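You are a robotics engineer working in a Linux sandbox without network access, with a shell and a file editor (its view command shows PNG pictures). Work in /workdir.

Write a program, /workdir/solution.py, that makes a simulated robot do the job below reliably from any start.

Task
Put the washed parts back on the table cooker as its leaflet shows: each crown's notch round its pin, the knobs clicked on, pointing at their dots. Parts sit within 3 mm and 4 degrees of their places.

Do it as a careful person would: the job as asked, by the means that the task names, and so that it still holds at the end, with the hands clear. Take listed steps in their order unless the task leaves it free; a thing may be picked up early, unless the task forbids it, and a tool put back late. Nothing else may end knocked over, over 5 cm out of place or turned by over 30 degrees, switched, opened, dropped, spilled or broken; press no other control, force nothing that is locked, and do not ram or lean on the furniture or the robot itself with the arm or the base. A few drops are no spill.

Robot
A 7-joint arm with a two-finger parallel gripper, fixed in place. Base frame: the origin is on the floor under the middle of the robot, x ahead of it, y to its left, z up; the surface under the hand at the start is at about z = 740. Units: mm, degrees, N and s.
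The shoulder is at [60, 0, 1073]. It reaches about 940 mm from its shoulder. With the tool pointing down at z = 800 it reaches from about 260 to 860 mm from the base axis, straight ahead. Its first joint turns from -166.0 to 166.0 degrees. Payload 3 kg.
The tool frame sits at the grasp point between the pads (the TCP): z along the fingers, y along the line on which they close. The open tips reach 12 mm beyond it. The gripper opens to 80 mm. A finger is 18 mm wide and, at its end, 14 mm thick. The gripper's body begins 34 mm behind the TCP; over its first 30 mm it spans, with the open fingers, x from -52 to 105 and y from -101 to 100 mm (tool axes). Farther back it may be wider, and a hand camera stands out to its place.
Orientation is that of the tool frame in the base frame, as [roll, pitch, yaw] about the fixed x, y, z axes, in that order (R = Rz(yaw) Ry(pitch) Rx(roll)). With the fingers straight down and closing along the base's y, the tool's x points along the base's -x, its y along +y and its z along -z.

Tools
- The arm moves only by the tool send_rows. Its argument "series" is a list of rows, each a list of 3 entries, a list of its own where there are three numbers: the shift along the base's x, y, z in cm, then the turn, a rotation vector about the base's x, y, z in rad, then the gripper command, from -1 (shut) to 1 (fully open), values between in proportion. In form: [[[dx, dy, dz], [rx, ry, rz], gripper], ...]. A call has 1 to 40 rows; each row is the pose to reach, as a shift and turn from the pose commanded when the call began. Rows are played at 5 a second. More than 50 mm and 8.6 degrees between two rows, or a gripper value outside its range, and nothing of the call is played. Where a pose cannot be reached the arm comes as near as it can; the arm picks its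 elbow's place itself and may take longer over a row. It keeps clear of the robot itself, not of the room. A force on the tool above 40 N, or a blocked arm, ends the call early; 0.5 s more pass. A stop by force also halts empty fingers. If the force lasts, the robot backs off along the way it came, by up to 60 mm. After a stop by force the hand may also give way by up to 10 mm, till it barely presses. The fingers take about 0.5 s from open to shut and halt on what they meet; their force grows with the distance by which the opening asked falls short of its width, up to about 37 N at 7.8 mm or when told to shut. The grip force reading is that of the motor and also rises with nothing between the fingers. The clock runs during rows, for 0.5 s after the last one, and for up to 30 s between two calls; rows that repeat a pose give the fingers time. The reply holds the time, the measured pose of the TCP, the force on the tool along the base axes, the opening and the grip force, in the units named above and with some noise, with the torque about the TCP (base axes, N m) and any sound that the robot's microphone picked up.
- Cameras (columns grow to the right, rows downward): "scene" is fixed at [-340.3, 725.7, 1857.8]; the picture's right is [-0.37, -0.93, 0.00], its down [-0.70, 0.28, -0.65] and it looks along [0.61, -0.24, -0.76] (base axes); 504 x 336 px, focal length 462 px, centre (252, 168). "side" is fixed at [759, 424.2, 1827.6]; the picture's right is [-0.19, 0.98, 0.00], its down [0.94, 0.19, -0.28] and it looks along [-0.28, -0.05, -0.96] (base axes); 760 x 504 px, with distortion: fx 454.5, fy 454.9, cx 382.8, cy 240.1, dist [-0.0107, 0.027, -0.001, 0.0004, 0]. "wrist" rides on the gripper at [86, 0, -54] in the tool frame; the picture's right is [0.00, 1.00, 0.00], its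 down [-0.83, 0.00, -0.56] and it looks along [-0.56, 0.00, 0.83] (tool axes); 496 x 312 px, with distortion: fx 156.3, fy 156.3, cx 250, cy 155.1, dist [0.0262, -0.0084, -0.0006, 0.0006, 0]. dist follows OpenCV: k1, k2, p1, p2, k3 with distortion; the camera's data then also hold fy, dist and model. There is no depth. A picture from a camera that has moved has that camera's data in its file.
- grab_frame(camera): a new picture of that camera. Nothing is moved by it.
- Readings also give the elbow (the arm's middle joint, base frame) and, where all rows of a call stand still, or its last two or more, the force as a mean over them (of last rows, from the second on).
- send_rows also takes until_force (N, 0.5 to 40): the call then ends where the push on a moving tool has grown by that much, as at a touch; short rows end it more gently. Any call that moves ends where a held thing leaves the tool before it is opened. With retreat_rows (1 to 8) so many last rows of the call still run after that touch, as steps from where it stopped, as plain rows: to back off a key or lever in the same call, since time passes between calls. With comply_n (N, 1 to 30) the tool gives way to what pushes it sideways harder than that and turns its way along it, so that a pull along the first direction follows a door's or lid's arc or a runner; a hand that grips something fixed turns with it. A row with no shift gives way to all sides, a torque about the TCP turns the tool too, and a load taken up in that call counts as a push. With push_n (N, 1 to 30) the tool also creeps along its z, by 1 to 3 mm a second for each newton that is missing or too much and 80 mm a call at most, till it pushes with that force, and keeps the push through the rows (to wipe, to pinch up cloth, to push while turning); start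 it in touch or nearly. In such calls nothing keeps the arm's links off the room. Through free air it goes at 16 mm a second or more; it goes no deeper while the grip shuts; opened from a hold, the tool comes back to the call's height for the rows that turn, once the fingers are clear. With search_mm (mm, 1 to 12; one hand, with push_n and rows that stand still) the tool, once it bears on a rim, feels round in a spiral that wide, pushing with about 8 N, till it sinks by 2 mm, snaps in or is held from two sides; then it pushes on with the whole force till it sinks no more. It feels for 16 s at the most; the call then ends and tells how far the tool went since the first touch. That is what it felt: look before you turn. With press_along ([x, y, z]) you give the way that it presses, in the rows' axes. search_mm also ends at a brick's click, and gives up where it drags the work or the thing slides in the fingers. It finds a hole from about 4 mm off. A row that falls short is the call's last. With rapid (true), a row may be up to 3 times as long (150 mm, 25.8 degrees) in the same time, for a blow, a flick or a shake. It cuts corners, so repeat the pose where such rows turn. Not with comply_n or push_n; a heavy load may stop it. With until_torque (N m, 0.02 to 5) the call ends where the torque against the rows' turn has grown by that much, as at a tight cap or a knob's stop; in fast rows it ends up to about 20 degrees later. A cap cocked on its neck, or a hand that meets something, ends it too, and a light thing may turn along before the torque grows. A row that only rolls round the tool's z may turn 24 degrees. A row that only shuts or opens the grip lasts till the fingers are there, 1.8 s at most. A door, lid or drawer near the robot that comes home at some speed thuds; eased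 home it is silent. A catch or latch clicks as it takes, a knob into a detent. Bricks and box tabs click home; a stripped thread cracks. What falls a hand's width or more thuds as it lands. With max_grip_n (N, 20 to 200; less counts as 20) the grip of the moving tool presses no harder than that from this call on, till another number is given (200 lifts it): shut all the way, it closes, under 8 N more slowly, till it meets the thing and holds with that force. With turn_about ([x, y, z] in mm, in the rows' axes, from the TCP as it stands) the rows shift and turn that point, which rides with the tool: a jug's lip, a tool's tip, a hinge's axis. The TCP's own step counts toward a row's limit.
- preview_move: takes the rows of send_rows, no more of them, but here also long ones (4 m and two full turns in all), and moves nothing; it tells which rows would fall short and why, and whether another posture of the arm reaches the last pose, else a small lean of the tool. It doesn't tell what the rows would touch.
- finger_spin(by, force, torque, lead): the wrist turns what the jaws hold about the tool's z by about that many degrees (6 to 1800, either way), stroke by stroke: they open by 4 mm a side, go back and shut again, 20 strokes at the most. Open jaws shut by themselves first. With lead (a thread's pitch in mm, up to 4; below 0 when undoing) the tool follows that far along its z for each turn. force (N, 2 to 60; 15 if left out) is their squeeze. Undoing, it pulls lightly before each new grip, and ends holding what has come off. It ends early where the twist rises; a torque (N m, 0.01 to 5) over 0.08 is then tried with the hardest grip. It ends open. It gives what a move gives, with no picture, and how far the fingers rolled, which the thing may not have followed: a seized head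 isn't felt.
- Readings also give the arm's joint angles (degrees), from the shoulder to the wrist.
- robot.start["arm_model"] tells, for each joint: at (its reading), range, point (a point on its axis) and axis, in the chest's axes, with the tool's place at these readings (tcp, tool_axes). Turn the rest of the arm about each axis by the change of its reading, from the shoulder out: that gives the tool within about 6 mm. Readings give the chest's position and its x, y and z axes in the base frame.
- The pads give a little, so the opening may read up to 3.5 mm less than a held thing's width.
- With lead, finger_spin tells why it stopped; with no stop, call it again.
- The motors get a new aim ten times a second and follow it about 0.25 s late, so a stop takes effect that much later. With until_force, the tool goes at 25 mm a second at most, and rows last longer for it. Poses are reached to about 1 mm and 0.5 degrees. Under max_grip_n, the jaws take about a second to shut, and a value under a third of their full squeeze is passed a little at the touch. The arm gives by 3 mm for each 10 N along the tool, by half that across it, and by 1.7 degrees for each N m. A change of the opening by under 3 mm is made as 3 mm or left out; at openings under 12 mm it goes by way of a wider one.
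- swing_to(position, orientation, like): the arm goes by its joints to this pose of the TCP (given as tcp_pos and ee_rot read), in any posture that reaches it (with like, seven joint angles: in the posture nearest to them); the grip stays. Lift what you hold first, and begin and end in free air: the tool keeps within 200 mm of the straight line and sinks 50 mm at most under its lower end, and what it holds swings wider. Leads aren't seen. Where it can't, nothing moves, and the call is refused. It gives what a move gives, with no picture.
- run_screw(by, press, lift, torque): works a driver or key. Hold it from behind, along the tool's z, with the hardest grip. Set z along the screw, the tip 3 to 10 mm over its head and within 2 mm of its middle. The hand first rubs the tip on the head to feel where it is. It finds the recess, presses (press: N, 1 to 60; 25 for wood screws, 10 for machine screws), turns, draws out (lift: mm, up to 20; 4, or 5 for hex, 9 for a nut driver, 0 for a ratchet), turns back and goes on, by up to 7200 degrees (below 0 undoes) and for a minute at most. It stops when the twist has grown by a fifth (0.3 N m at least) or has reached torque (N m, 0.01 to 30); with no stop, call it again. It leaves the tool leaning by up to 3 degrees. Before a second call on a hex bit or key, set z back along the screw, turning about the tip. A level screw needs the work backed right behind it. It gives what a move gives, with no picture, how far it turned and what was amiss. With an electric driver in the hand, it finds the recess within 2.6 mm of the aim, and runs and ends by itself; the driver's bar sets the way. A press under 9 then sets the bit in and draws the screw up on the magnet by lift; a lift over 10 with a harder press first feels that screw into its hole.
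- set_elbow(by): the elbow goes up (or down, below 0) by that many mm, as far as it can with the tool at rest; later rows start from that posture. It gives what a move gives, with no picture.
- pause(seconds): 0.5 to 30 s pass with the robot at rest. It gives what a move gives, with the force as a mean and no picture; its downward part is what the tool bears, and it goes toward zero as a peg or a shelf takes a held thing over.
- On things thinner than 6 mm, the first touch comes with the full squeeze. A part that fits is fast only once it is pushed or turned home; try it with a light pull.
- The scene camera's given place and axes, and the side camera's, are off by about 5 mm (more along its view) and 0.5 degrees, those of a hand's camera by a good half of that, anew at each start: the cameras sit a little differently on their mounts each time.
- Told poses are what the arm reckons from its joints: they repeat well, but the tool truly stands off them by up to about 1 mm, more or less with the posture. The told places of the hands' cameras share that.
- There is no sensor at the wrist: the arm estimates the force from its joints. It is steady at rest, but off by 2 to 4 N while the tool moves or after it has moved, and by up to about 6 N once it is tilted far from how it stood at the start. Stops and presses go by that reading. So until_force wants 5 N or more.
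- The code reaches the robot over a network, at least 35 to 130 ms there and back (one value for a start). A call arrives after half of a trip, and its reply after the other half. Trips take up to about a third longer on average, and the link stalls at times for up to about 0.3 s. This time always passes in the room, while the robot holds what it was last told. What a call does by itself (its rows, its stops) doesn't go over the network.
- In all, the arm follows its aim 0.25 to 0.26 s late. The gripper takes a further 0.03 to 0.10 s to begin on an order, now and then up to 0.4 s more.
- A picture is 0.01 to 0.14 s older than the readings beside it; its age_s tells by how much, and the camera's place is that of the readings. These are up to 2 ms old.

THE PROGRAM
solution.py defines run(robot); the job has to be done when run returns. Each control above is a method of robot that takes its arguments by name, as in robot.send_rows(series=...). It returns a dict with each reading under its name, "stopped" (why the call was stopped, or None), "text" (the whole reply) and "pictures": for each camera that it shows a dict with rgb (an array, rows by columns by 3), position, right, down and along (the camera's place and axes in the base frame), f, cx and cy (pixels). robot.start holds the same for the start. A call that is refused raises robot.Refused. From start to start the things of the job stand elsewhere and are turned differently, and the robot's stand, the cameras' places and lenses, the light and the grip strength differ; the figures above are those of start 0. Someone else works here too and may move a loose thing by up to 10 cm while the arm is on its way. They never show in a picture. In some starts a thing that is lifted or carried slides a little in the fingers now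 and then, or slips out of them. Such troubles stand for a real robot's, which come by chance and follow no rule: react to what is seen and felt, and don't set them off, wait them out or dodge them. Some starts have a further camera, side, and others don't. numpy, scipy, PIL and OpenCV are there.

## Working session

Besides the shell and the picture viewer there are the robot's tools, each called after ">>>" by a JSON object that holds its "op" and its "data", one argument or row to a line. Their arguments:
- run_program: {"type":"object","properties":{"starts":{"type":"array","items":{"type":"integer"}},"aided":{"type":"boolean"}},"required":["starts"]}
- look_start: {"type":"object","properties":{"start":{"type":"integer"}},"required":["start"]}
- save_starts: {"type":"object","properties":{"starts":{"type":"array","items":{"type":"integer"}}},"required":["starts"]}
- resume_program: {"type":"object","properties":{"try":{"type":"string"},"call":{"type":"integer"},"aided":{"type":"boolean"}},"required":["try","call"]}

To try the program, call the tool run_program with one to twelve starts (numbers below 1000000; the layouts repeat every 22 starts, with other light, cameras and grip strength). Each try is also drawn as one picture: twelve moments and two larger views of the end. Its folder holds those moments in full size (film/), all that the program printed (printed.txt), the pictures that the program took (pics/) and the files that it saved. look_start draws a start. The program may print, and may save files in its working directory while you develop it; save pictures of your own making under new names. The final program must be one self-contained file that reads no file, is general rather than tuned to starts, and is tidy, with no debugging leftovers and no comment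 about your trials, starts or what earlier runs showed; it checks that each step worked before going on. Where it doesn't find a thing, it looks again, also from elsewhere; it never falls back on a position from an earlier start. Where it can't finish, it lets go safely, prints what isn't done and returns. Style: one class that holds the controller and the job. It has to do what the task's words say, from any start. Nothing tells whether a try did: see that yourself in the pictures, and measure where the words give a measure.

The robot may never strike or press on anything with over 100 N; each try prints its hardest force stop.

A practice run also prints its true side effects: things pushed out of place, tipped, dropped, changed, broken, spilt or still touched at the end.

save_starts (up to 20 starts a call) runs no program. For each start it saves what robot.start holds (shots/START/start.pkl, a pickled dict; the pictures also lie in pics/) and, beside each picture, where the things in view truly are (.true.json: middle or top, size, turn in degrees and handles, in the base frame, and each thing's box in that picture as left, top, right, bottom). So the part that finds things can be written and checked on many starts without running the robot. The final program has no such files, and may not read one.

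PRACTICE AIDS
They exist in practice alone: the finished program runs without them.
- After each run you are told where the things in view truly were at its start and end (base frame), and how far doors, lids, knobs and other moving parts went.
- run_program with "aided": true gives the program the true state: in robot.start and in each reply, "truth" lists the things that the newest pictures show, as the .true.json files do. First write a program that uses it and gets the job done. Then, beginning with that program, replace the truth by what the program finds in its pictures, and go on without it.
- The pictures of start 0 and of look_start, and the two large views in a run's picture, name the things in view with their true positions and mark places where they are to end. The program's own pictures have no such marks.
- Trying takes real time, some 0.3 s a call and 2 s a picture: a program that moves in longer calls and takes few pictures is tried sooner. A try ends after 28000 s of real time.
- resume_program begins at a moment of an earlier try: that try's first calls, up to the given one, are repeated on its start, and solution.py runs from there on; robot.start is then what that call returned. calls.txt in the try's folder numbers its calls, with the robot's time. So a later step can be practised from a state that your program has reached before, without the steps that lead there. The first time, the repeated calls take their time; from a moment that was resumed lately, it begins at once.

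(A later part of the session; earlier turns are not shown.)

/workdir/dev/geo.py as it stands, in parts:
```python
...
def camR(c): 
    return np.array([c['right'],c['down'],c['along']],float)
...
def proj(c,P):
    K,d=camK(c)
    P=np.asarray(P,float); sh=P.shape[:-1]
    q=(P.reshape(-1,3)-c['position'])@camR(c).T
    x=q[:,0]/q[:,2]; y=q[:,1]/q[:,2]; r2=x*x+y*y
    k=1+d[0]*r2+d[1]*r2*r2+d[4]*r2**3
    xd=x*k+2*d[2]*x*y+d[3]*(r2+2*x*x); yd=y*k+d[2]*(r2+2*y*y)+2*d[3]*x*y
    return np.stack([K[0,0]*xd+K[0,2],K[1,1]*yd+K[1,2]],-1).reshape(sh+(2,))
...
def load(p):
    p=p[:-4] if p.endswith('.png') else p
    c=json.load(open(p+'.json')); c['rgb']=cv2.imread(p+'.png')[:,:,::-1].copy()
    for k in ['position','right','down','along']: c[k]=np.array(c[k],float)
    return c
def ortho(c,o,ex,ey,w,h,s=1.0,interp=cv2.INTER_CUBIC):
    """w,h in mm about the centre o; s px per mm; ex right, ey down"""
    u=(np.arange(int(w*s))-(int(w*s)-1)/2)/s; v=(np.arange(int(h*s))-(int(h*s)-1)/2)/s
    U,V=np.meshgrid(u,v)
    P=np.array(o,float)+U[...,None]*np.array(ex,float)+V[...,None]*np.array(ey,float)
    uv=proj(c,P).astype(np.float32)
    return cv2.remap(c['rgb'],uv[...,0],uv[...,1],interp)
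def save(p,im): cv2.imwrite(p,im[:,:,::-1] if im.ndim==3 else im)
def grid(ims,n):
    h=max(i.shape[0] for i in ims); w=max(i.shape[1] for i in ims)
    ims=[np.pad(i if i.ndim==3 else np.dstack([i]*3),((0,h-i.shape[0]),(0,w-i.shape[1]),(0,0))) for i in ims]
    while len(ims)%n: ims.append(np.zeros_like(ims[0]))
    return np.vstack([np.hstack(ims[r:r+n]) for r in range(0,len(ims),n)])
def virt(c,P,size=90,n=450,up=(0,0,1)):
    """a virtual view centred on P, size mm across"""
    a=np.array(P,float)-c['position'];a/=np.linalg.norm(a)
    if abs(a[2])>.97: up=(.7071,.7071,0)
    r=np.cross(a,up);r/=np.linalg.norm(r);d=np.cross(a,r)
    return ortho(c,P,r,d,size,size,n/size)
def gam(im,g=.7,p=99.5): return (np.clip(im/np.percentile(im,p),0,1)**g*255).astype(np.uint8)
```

View /workdir/v/a.png

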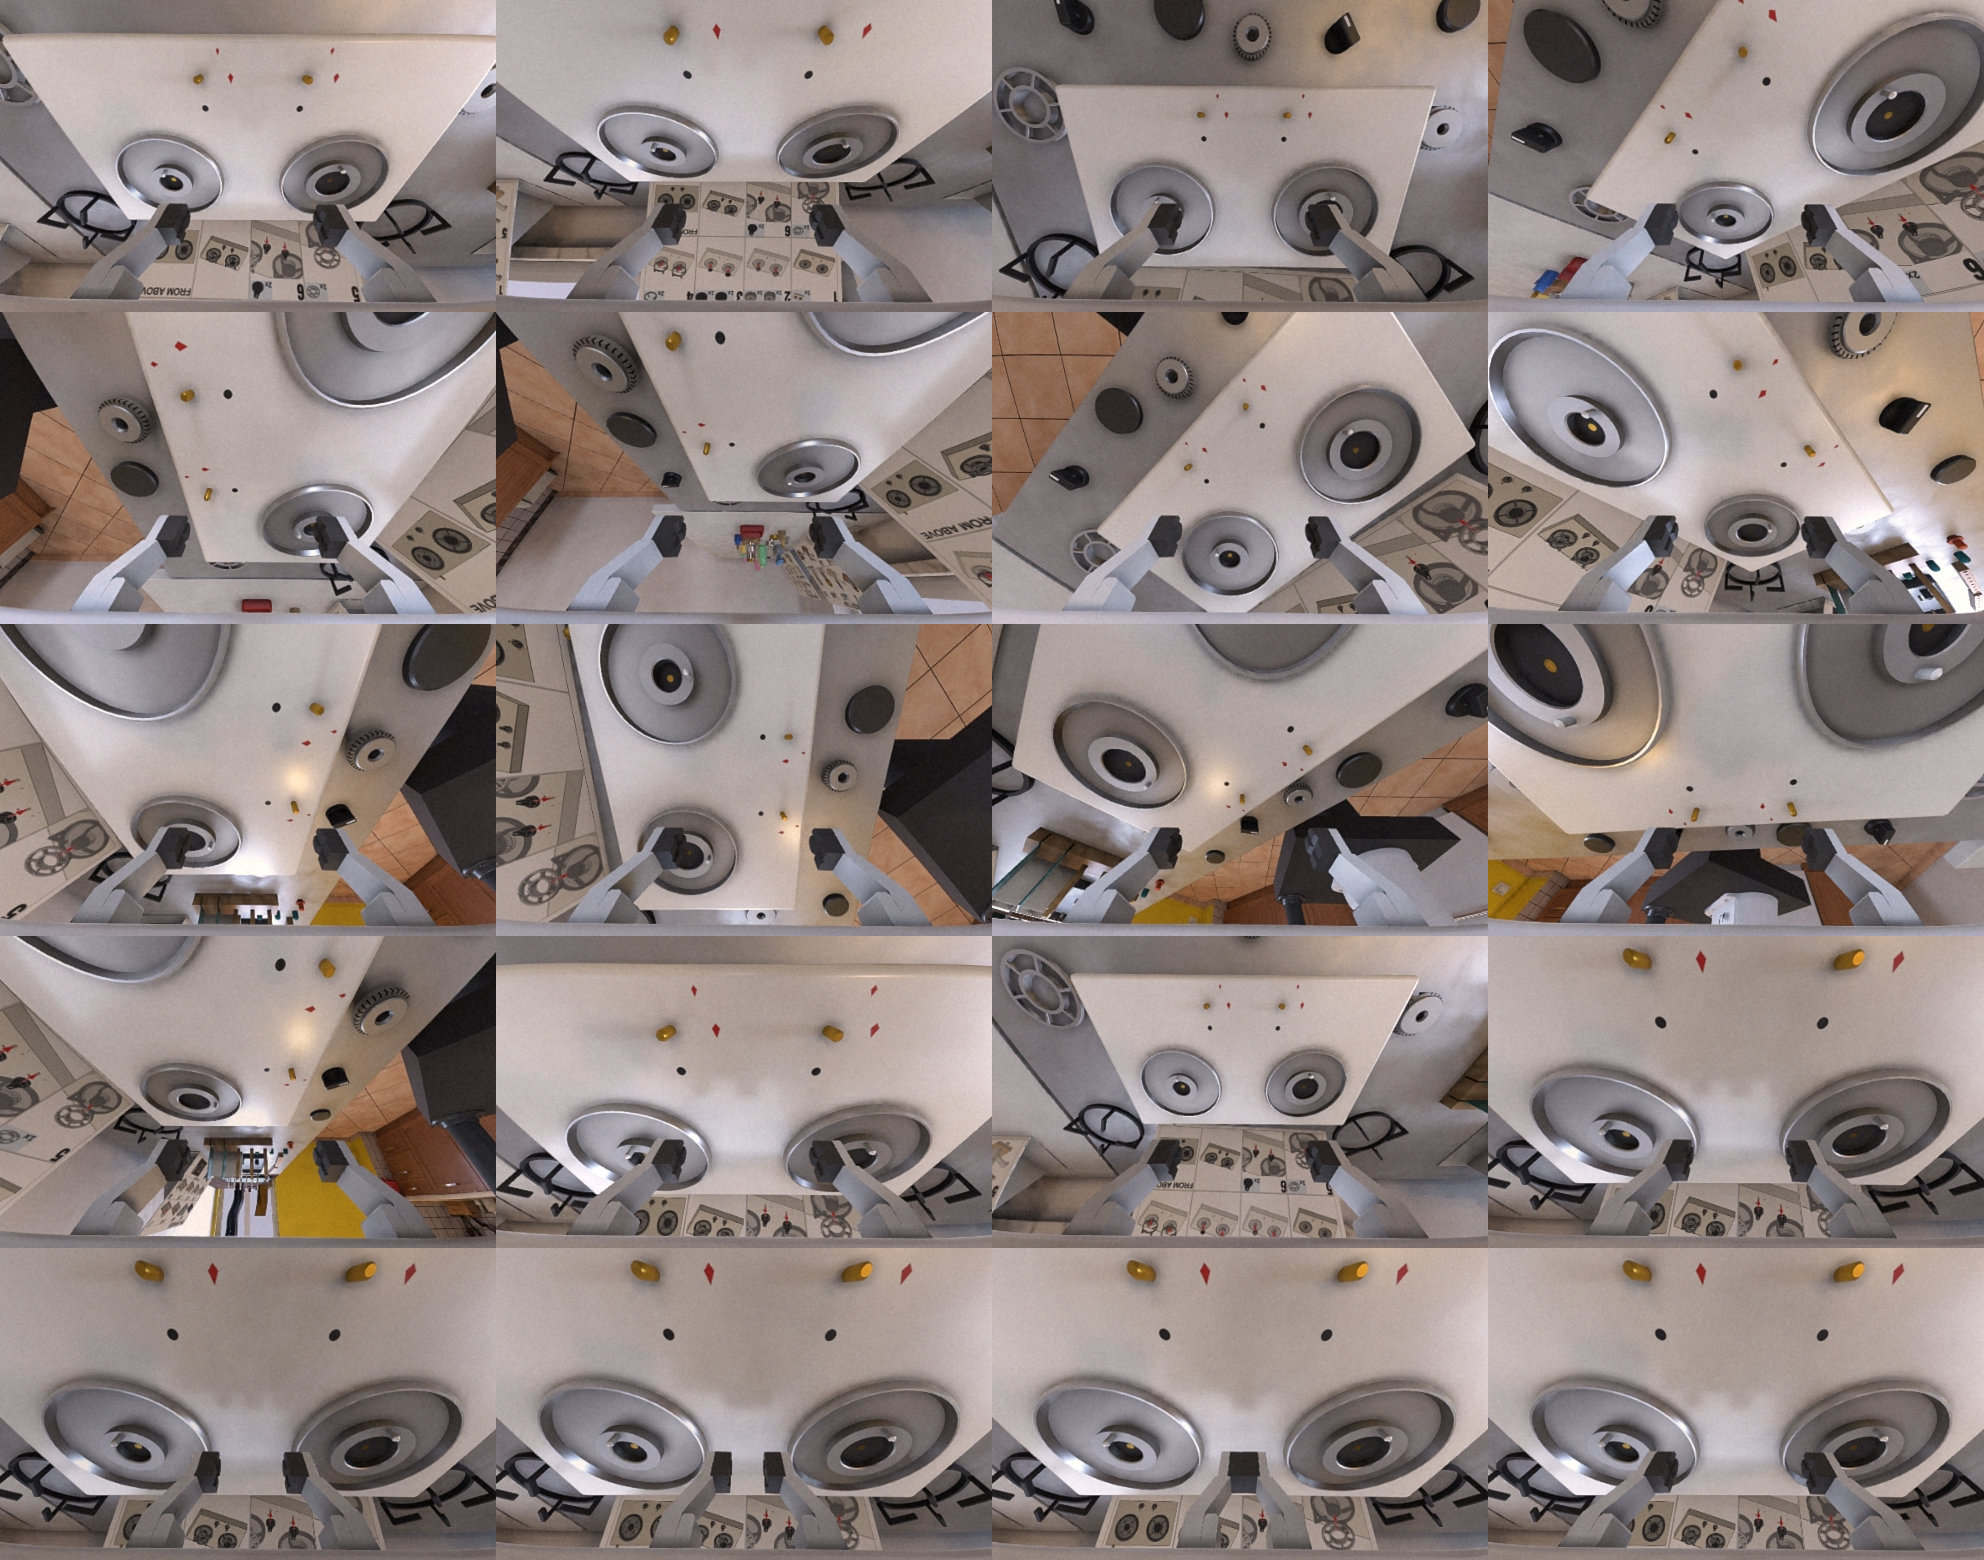

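```bash
cd /workdir/dev; cat > cal1.py <<'EOF'
from geo import *
from scipy.optimize import least_squares
np.set_printoptions(suppress=True,precision=2,linewidth=160)
Ts=[];Rs=[];zs=[]
for s in range(22):
    st=pickle.load(open(f'../shots/{s}/start.pkl','rb'));c=st['pictures']['wrist']
    R=Rot.from_euler('xyz',st['ee_rot'],degrees=True).as_matrix()
    Ts.append(R.T@(c['position']-st['tcp_pos']));Rs.append(camR(c)@R);zs.append(st['chest position'][2])
print(np.mean(Ts,0),np.std(Ts,0));print(np.round(np.mean(Rs,0)*1e4),np.std(Rs,0).max(),np.ptp(zs))
print({(tuple(pickle.load(open(f'../shots/{s}/start.pkl','rb'))['pictures']['wrist'][k].tolist() if k=='dist' else [pickle.load(open(f'../shots/{s}/start.pkl','rb'))['pictures']['wrist'][k]])) for s in range(22) for k in ('cx','cy','dist')})
L=pickle.load(open('../runs/006_start21/log.pkl','rb'))
V=[c for c in L if c['tag'] in('cal','fing','sp')]
C=np.array([436,372,0.]);ex=np.array([.7071,-.7071,0]);ey=np.array([.7071,.7071,0]);ez=np.array([0,0,1.])
W=lambda x,y,z:C+x*ex+y*ey+z*ez
def blob(c,P,red,r=7):
    uv=proj(c,P)
    if not(8<uv[0]<488 and 8<uv[1]<195): return None
    P=np.array(P)
    for it in range(3):
        o=ortho(c,P,ex,ey,2*r,2*r,4,cv2.INTER_LINEAR).astype(float)
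        f=(o[...,0]-o[...,1]) if red else -o[...,1]
        f=-o[...,1]
        f=f-np.median(f); 
        if f.max()<25: return None
        f=np.clip(f-.25*f.max(),0,None); yy,xx=np.mgrid[:f.shape[0],:f.shape[1]]
        P=P+ex*((f*xx).sum()/f.sum()-(f.shape[1]-1)/2)/4+ey*((f*yy).sum()/f.sum()-(f.shape[0]-1)/2)/4
    return proj(c,P)
pts=[(W(x-3+dx,-106+dy,800),red) for x in(-45,45) for dx,dy,red in [(0,27,0),(-27,0,1),(-20,-20,1)]]
obs=[(i,j,blob(c,P,red)) for i,c in enumerate(V) for j,(P,red) in enumerate(pts)]
obs=[o for o in obs if o[2] is not None]
def fix(c,h):
    c=dict(c);R=camR(c);c['position']=c['position']+R.T@h[:3];R=Rot.from_rotvec(np.radians(h[3:6])).as_matrix()@R
    c['right'],c['down'],c['along']=R;return c
def res(x,off=0):
    cs=[fix(c,x[:6]) for c in V];P=x[6:].reshape(-1,3)
    return np.concatenate([proj(cs[i],P[j])+off-uv for i,j,uv in obs])
for off in (0,-.5):
  r=least_squares(res,np.r_[np.zeros(6),np.ravel([p for p,_ in pts])],loss='soft_l1',f_scale=.5,args=(off,))
  print(off,'hand-eye',r.x[:6],'rms',np.sqrt(np.mean(r.fun**2)),np.median(abs(r.fun)))
  P=r.x[6:].reshape(-1,3)-C;print(np.c_[P@ex,P@ey,P[:,2]].T)
e=r.fun.reshape(-1,2)
for i in range(len(V)):
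    m=[k for k,o in enumerate(obs) if o[0]==i]
    if m: print(i,len(m),e[m].mean(0),e[m].std(0))
EOF
python3 cal1.py
```

```text
[ 86.46  -0.5  -54.6 ] [0.76 0.62 0.23]
[[   -1. 10000.    -0.]
 [-8269.    -1. -5624.]
 [-5624.    -1.  8269.]] 0.001181138732450833 0.5
{(155.1,), (0.0262, -0.0084, -0.0006, 0.0006, 0.0), (250.0,)}
0 hand-eye [-0.28 -0.65  3.38  0.07  0.3   0.26] rms 2.0467413559201733 0.1169296992566018
[[ -46.04  -72.09  -63.03   44.15   18.04   26.95]
 [ -77.89 -104.3  -123.31  -78.   -104.4  -123.39]
 [ 802.34  802.39  802.47  802.2   802.26  802.26]]
-0.5 hand-eye [-0.3  -0.72  3.53 -0.09  0.45  0.26] rms 2.0247124868319153 0.12562401570331616
[[ -46.06  -72.14  -63.14   44.15   18.02   26.92]
 [ -77.85 -104.24 -123.3   -78.04 -104.46 -123.45]
 [ 802.27  802.24  802.28  802.12  802.2   802.19]]
0 6 [ 0.09 -0.02] [0.07 0.05]
1 4 [-0.15  0.12] [0.08 0.06]
2 6 [ 0.19 -0.24] [0.06 0.06]
3 4 [-0.13 -0.11] [0.05 0.09]
4 6 [1.48 0.24] [3.51 0.66]
5 4 [2.95 0.5 ] [5.45 0.94]
6 6 [-0.2   0.44] [0.07 0.09]
7 6 [-0.   0.1] [0.15 0.09]
8 6 [ 0.05 -0.04] [0.16 0.11]
9 4 [0.11 0.16] [0.1  0.07]
10 6 [-0.65 -0.54] [1.18 1.05]
11 5 [ 0.13 -0.25] [0.22 0.85]
12 6 [-0.25 -0.04] [0.3  0.11]
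13 6 [-0.13 -0.34] [0.12 0.25]
14 6 [-0.14  0.06] [0.03 0.09]
15 4 [0.13 0.04] [0.09 0.07]
16 4 [0.1  0.01] [0.04 0.06]
17 4 [0.08 0.02] [0.04 0.07]
18 4 [0.1  0.02] [0.04 0.04]
19 4 [-0.05  0.13] [0.06 0.05]
20 3 [4.86 0.87] [6.81 1.28]
21 4 [-2.1   4.43] [4.3  8.15]
22 2 [ 0.02 -0.21] [0.03 0.12]
23 5 [-0.2  -0.64] [0.38 1.37]
```

```bash
cd /workdir/dev; python3 -c "
from geo import *
np.set_printoptions(suppress=True,precision=2,linewidth=160)
ims=[]
for s in range(8):
    st=pickle.load(open(f'../shots/{s}/start.pkl','rb'));c=st['pictures']['wrist']
    R=Rot.from_euler('xyz',st['ee_rot'],degrees=True).as_matrix()
    print(R.T@(c['position']-st['tcp_pos']), np.degrees(Rot.from_matrix((camR(c)@R)@np.array([[0,1,0],[-.8269,0,-.5624],[-.5624,0,.8269]]).T).as_rotvec()))
    im=cv2.resize(c['rgb'][185:312,60:440],None,fx=1.3,fy=1.3,interpolation=cv2.INTER_CUBIC); im[26]=255;im[:,156]=255;im[:,338]=255;ims.append(im)
L=pickle.load(open('../runs/006_start21/log.pkl','rb'))
F=[c for c in L if c['tag']=='fing']
b=[gam(cv2.resize(c['rgb'][190:270,190:310],None,fx=5.5,fy=5.5,interpolation=cv2.INTER_CUBIC),.6) for c in F[1:4]]
a=grid(ims,4);b=grid(b,3)
save('../v/a.png',np.vstack([a[:,:1970],b[:,:1970]]))
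"

```

```text
[ 86.    -0.94 -54.35] [ 0.07  0.   -0.01]
[ 85.4   0.7 -54.7] [-0.08  0.09 -0.02]
[ 85.    0.3 -54.8] [ 0.06 -0.03 -0.  ]
[ 87.5  -0.1 -54.5] [ 0.03 -0.   -0.07]
[ 86.3    0.8  -54.75] [ 0.09 -0.01 -0.03]
[ 86.8  -1.  -54.6] [ 0.01 -0.06  0.02]
[ 87.1   0.5 -54.4] [ 0.04 -0.1   0.01]
[ 84.9    0.2  -54.65] [0.09 0.06 0.  ]
```

View /workdir/v/a.png

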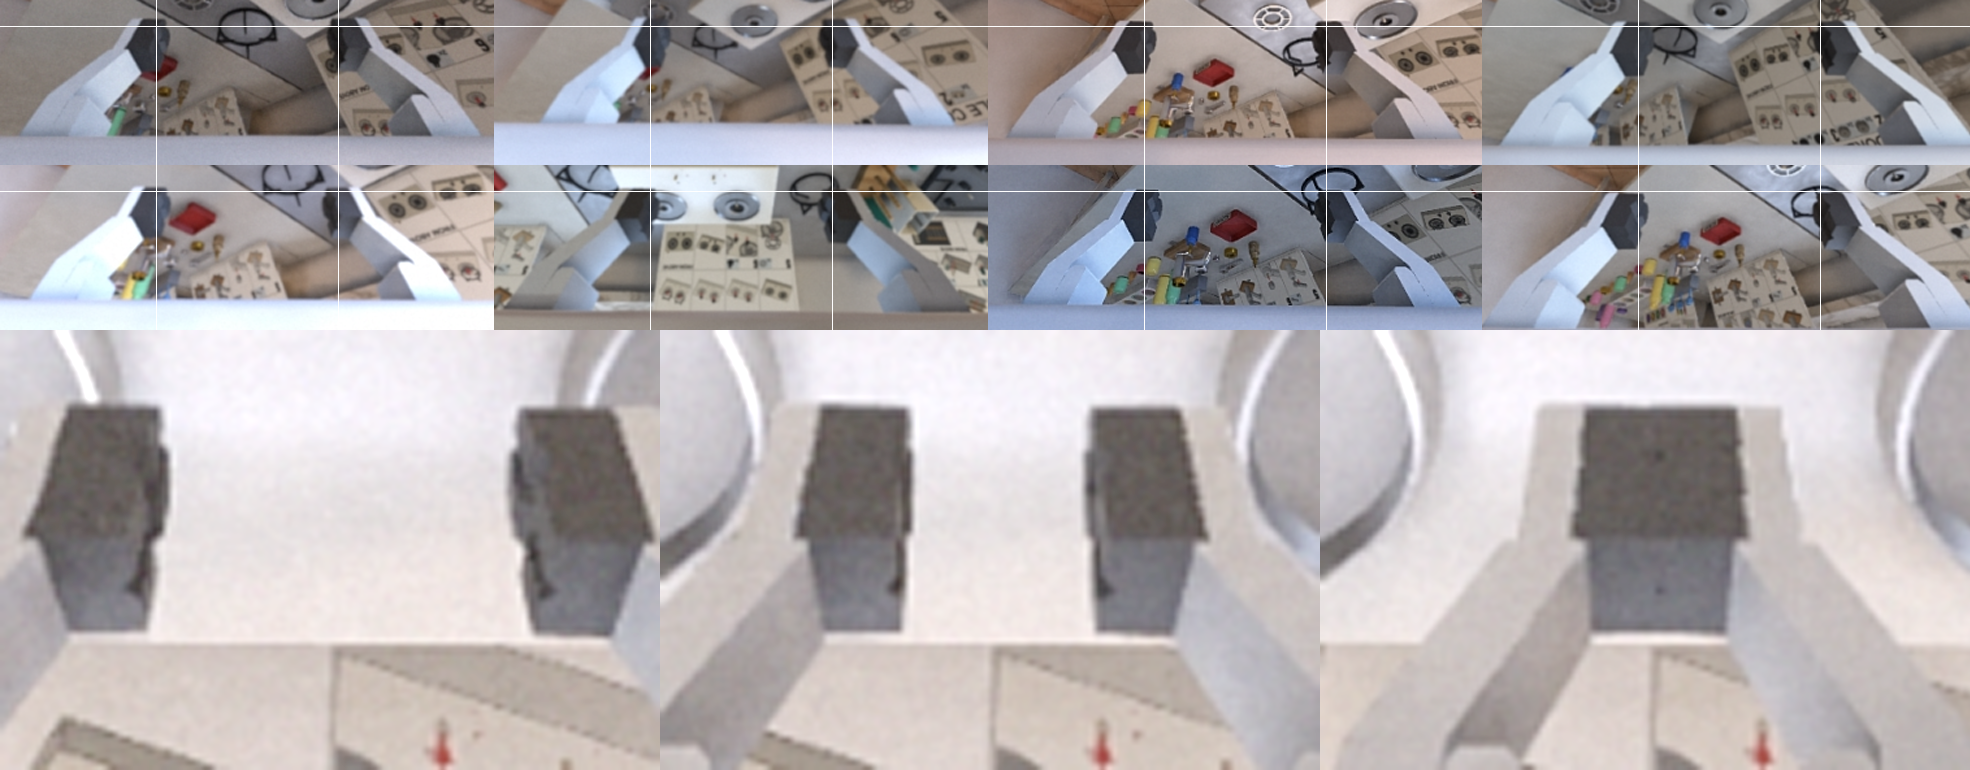

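```bash
cd /workdir/dev; python3 -c "
from geo import *
import re
np.set_printoptions(suppress=True,precision=2,linewidth=160)
st=pickle.load(open(f'../shots/21/start.pkl','rb'));c=st['pictures']['wrist']
M=np.array([[0,1,0],[-.8269,0,-.5624],[-.5624,0,.8269]])
def f(c,p,e):
    R=Rot.from_euler('xyz',e,degrees=True).as_matrix()
    Rc=camR(c).T@M
    print(np.array(p),np.array(e),Rc.T@(c['position']-p), np.degrees(Rot.from_matrix(Rc.T@R).as_rotvec()))
f(c,st['tcp_pos'],st['ee_rot'])
L=pickle.load(open('../runs/005_start21/log.pkl','rb'))
T=[(eval(a),eval(b)) for a,b in re.findall(r'pos (\[.*?\]) (\[.*?\])',open('../runs/005_start21/printed.txt').read())]
for c in L[::3]:
    Rc=camR(c).T@M;p=c['position']-Rc@[86,0,-54.5]
    k=np.argmin([np.linalg.norm(p-t[0]) for t in T]);f(c,*T[k])
for s in range(6):
    st=pickle.load(open(f'../shots/{s}/start.pkl','rb'));c=st['pictures']['wrist'];f(c,st['tcp_pos'],st['ee_rot'])
"

```

```text
[ 167.8  400.2 1025.2] [-179.9    0.  -180. ] [ 87.34  -0.62 -54.63] [ 0.1  -0.05 -0.01]
[688.6 420.8 894. ] [-179.9   49.9 -139. ] [ 86.35   0.02 -55.36] [ 0.11  0.   -0.06]
[694.6 413.6 893.6] [-179.9   49.9 -139. ] [ 86.6    0.28 -55.18] [ 0.09  0.   -0.06]
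[620.6 500.2 895.2] [-179.9   50.  -139. ] [ 86.61   0.25 -55.17] [ 0.09 -0.11 -0.08]
[558.8 568.8 891.8] [-179.9   49.9 -139. ] [ 86.36   0.5  -55.29] [ 0.1  -0.03 -0.06]
[493.3 645.3 893.7] [-179.9   49.9 -139. ] [ 86.56   0.04 -55.09] [ 0.07 -0.02 -0.07]
[729.2 449.5 985.9] [-179.9   49.9 -139. ] [ 86.66   0.33 -55.43] [ 0.09  0.01 -0.06]
[419.9 499.6 846.1] [-179.9    0.  -135.3] [ 86.96   0.75 -54.74] [ 0.16 -0.04  0.06]
[327.2 326.3 840.5] [-180.     0.  -135.3] [ 87.11   0.52 -54.82] [0.05 0.01 0.05]
[244.3 551.1 835.9] [-179.9   -0.1 -135.2] [ 87.61   0.28 -54.59] [ 0.15  0.03 -0.02]
[ 79.8 387.  785.8] [-180.     0.  -135.2] [ 87.31   0.58 -54.93] [ 0.07 -0.05 -0.02]
[347.2 295.5 835.7] [-180.    -0.1 -135.3] [ 87.39   0.73 -55.01] [0.07 0.04 0.04]
[322.3 145.9 835.3] [ 180.     0.2 -135.3] [ 87.05   0.57 -54.81] [ 0.06 -0.12  0.08]
[619.2 139.8 835.7] [ 180.    -0.1 -135.3] [ 87.41   0.53 -54.67] [0.12 0.02 0.07]
[732.7 215.3 815.7] [-180.     0.  -135.1] [ 87.17   0.56 -55.21] [ 0.08 -0.06  0.04]
[ 479.5  254.6 1022.9] [-179.9   -0.1 -179.9] [ 85.94  -0.96 -54.45] [ 0.    0.07 -0.01]
[ 412.   316.5 1102.7] [-180.    0.  180.] [ 85.48   0.54 -54.58] [-0.06 -0.08 -0.07]
[ 377.1  118.6 1059.4] [-180.    0.  180.] [ 84.95   0.35 -54.9 ] [0.02 0.06 0.01]
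[ 353.7  369.7 1072. ] [-180.    0.  180.] [ 87.48  -0.15 -54.54] [ 0.04  0.03 -0.06]
[ 474.2  101.5 1038.3] [-179.9   -0.1  179.8] [ 86.22   0.8  -54.88] [ 0.02  0.09 -0.02]
[ 379.7  -35.9 1091. ] [-180.    0. -180.] [ 86.8   -0.89 -54.61] [0.04 0.01 0.05]
```

```bash
cd /workdir/dev; cat >> geo.py <<'EOF'
np.set_printoptions(suppress=True,precision=2,linewidth=160)
def fix(c,h):
    c=dict(c);R=camR(c);c['position']=c['position']+R.T@h[:3];R=Rot.from_rotvec(np.radians(h[3:6])).as_matrix()@R
    c['right'],c['down'],c['along']=R;return c
def samp(im,uv):
    sh=uv.shape[:-1];uv=uv.reshape(-1,uv.shape[-2],2).astype(np.float32)
    return cv2.remap(im,uv[...,0],uv[...,1],cv2.INTER_CUBIC).reshape(sh)
EOF
cat > prof.py <<'EOF'
from geo import *
from scipy.optimize import minimize
from scipy.ndimage import maximum_filter
L=pickle.load(open('../runs/006_start21/log.pkl','rb'))
H=np.array([-0.28,-0.65,3.38,0.07,0.3,0.26])
L=[fix(c,H) for c in L]
for c in L:
    g=np.log(c['rgb'].astype(np.float32).mean(2)+15);c['g']=cv2.GaussianBlur(g,(0,0),.6)
a=np.radians(np.arange(0,360,3.));U=np.c_[np.cos(a),np.sin(a),0*a];T=np.c_[-np.sin(a),np.cos(a),0*a]
def energy(V,C,rs,zs):
    P=np.array([C[0],C[1],0])+rs[:,None,None]*U+zs[:,None,None]*np.array([0,0,1.])
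    E=0;W=0
    for c in V:
        uv=proj(c,P);t=proj(c,P+T*.1)-uv;t/=np.linalg.norm(t,axis=-1,keepdims=True);n=t[...,::-1]*[1,-1]
        ok=(uv[...,0]>3)&(uv[...,0]<492)&(uv[...,1]>3)&(uv[...,1]<np.where(abs(uv[...,0]-250)<55,260,195))
        d=abs(samp(c['g'],uv+.5*n)-samp(c['g'],uv-.5*n))
        E=E+(np.sqrt(d)*ok).sum(1);W=W+ok.sum(1)
    return E/(W+20)
C=np.array([436,372,0.]);ex=np.array([.7071,-.7071,0]);ey=np.array([.7071,.7071,0])
ims=[]
for nm,c0,r0,z0,rm,za,zb in [('wellS',C+99*ex+15*ey,14,815,72,798,830),('wellL',C-101*ex+15*ey,21,815,72,798,830),('crownL',(191,497),7,765,36,736,768),('crownS',(293,242),7,765,36,736,768),('capL',(332,156),30,749,36,736,768),('knob2',(428,70),17.5,747,36,736,768),('ring',(565,86),22,752,72,736,768),('sup',(790,266),70,748,72,736,768)]:
    V=[c for c in L if c['tag']==nm or (nm[:4]=='well' and c['tag'] in('cal',))]
    best=None
    for dr in(-2,0,2):
      for dz in (-2,0,2):
        r=minimize(lambda x:-energy(V,x[:2],x[2:3],x[3:4])[0],[c0[0],c0[1],r0+dr,z0+dz],method='Nelder-Mead',options=dict(initial_simplex=np.array([c0[0],c0[1],r0+dr,z0+dz])+np.r_[np.zeros((1,4)),np.eye(4)*1.5],xatol=.02,fatol=1e-4))
        if best is None or r.fun<best.fun:best=r
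    print(nm,best.x,'local',(best.x[:2]-C[:2])@ex[:2],(best.x[:2]-C[:2])@ey[:2])
    rr=np.arange(0,rm,.25);zz=np.arange(za,zb,.25)
    E=np.array([energy(V,best.x,rr,np.full(len(rr),z)) for z in zz])
    pk=np.argwhere((E==maximum_filter(E,7))&(E>.6*E.max()))
    print('   ',[(float(rr[j]),float(zz[i]),round(float(E[i,j]),2)) for i,j in sorted(pk.tolist(),key=lambda p:p[1]) if rr[j]>1])
    im=cv2.applyColorMap(((E/E.max())**2*255).astype(np.uint8)[::-1],cv2.COLORMAP_TURBO)[:,:,::-1]
    im=cv2.resize(im,None,fx=3,fy=3).copy();cv2.putText(im,nm,(5,20),0,.7,(255,255,255),2)
    for r in range(0,rm,10): im[-8:,r*12]=255
    for z in range(740,830,10):
        if za<z<zb: im[int((zb-z)*12),:12]=255
    ims.append(im)
save('../v/a.png',np.vstack([np.hstack(ims[:2]),np.hstack(ims[2:6]),np.hstack(ims[6:])]))
EOF
time python3 prof.py
```

```text
wellS [515.95 311.96  13.17 808.95] local 98.98886925431783 14.08091203181979
    [(3.0, 803.0, 0.57), (13.25, 809.0, 0.72), (60.75, 809.0, 0.48)]
wellL [374.58 453.15  20.1  809.24] local -100.80515684578768 13.950695628832264
    [(20.0, 809.25, 0.71), (60.5, 809.5, 0.49)]
crownL [189.96 496.63   5.67 761.85] local -262.1066639067783 -85.8482918545986
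    [(5.75, 761.75, 0.71), (7.5, 765.25, 0.54)]
crownS [290.91 241.65   5.72 762.31] local -10.42135077576375 -194.75811805624036
    [(5.75, 762.25, 0.71), (7.5, 765.75, 0.56)]
capL [330.6  155.85  30.07 747.89] local 78.31502286717989 -227.36830669154836
    [(28.25, 750.25, 0.37), (30.0, 748.0, 0.45), (31.0, 745.25, 0.42)]
knob2 [426.56  69.46  18.63 741.9 ] local 207.2516912801521 -220.60689495917748
    [(1.75, 767.75, 0.32), (3.75, 765.75, 0.32), (6.0, 763.25, 0.33), (12.5, 756.25, 0.29), (17.25, 749.0, 0.36), (18.0, 746.75, 0.36), (18.75, 742.0, 0.46), (22.0, 747.0, 0.29)]
ring [563.29  86.05  22.79 752.1 ] local 292.19608799852426 -112.18778688708086
    [(22.75, 752.0, 0.41), (24.5, 755.5, 0.28), (26.5, 748.5, 0.29), (27.75, 764.5, 0.28), (28.25, 752.25, 0.45), (33.0, 760.75, 0.31), (36.0, 758.75, 0.29), (43.5, 747.75, 0.29), (45.0, 752.0, 0.45), (47.25, 744.25, 0.29), (48.75, 748.75, 0.31), (49.0, 743.0, 0.28), (50.0, 752.25, 0.28), (50.5, 747.5, 0.3), (52.25, 746.25, 0.27)]
sup [788.11 264.96  72.21 747.8 ] local 324.6673163404483 173.28631212534665
    [(62.0, 751.5, 0.38), (64.5, 742.25, 0.62), (65.0, 748.5, 0.5), (71.0, 736.0, 0.42), (71.75, 748.5, 0.52)]
real	0m36.256s
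user	0m35.621s
sys	0m0.502s
```

View /workdir/v/a.png

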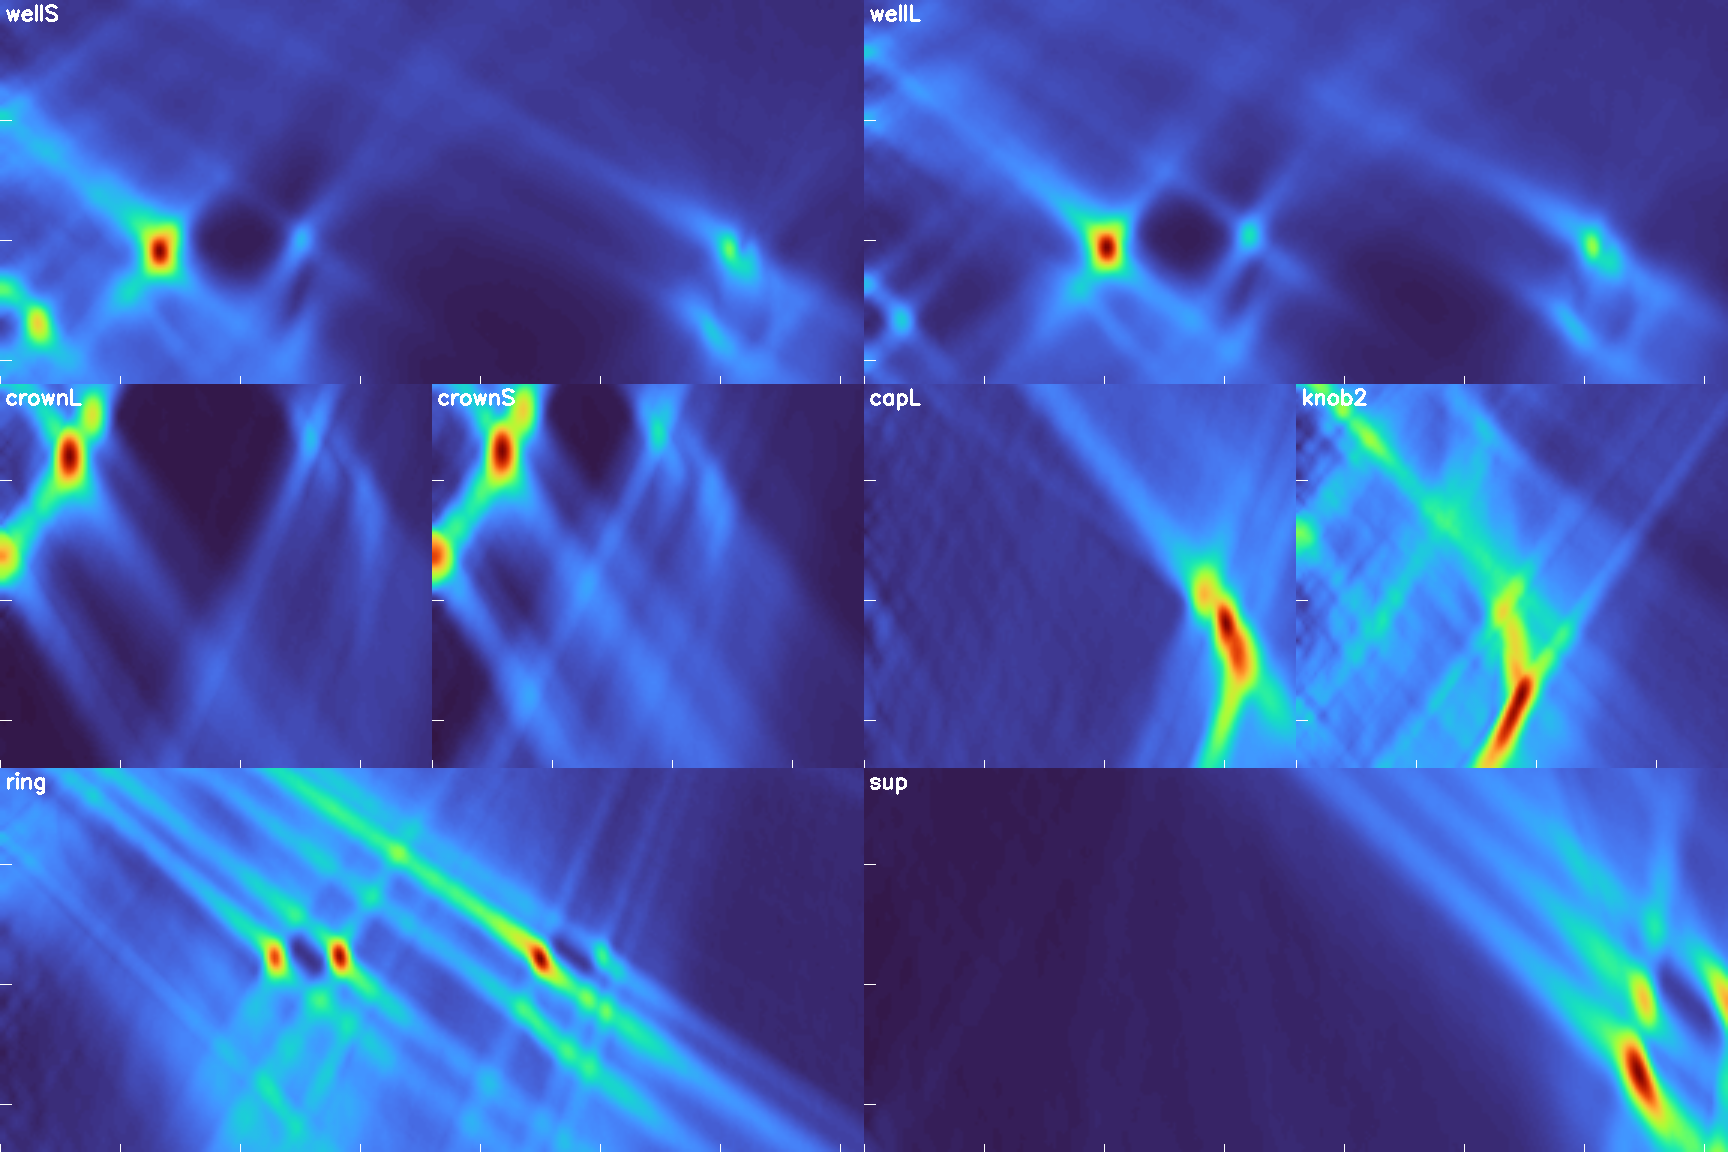

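```bash
cd /workdir/dev; cat > unw.py <<'EOF'
from geo import *
L=pickle.load(open('../runs/006_start21/log.pkl','rb'))
H=np.array([-0.28,-0.65,3.38,0.07,0.3,0.26])
L=[fix(c,H) for c in L]
rows=[]
for nm,c0,R,yaw in [('crownL',(189.96,496.63),30,-24),('crownS',(290.91,241.65),22,-17)]:
    V=[c for c in L if c['tag']==nm]
    a=np.radians(yaw-90+np.arange(-180,180,.2))
    U=np.c_[np.cos(a),np.sin(a),0*a]
    for mode in (0,1):
        if mode==0: prof=[(r,758.5) for r in np.arange(R-6,R+3,.125)]
        else: prof=[(R,z) for z in np.arange(762,742,-.125)]
        P=np.array([[c0[0],c0[1],z]+r*U for r,z in prof])
        acc=0;W=0
        for c in V:
            d=c['position'][:2]-c0;d/=np.linalg.norm(d);w=np.exp(12*(U[:,:2]@d))[None,:,None]
            uv=proj(c,P).astype(np.float32);acc=acc+w*cv2.remap(c['rgb'],uv[...,0],uv[...,1],cv2.INTER_CUBIC);W=W+w
        im=gam(acc/W);im[:5,::50]=(255,0,0);im[::16,:8]=(0,255,0);rows.append(im)
        if mode==1:
            g=(acc/W).mean(2)[48:72].mean(0);g=cv2.GaussianBlur(g[None],(0,0),3)[0]/cv2.GaussianBlur(g[None],(0,0),40)[0]
            print(np.array([i*.2-180 for i in range(10,1790) if g[i]==g[i-10:i+11].min() and g[i]<.9]))
save('../v/a.png',np.vstack(rows))
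b=[]
for nm,P,s,k in [('sup',(788,265,760),190,1),('sup',(788,265,760),190,2),('sup',(788,265,760),190,5),('knob2',(426.5,69.5,752),50,0),('knob2',(426.5,69.5,752),50,1),('ring',(563.3,86,746),115,1)]:
    b.append(gam(virt([c for c in L if c['tag']==nm][k],P,s,600),.6))
for c in [c for c in L if c['tag']=='sp']:
    b.append(gam(virt(c,np.array([436,372,811.])+44.15*np.array([.7071,-.7071,0])-104.3*np.array([.7071,.7071,0]),30,450),1))
save('../v/a.png',np.vstack(rows+[grid(b[:6],3),grid(b[6:],4)]))
EOF
python3 unw.py
```

```text
[-167.2 -155.2 -142.6 -130.4 -120.  -107.6  -95.2  -83.2  -71.2  -59.2  -46.8  -36.   -23.8   -8.2    9.2   24.8   36.8   49.    59.6   71.4   84.    96.
  108.4  120.6  133.   145.   156.   168.4]
[-165.6 -159.  -145.8 -133.  -120.  -106.8  -93.8  -80.8  -61.4  -48.4  -35.6  -22.8   -9.6   21.4   34.2   47.4   60.2   72.8   85.8   98.8  116.6  130.
  143.   156.   168.4]
```

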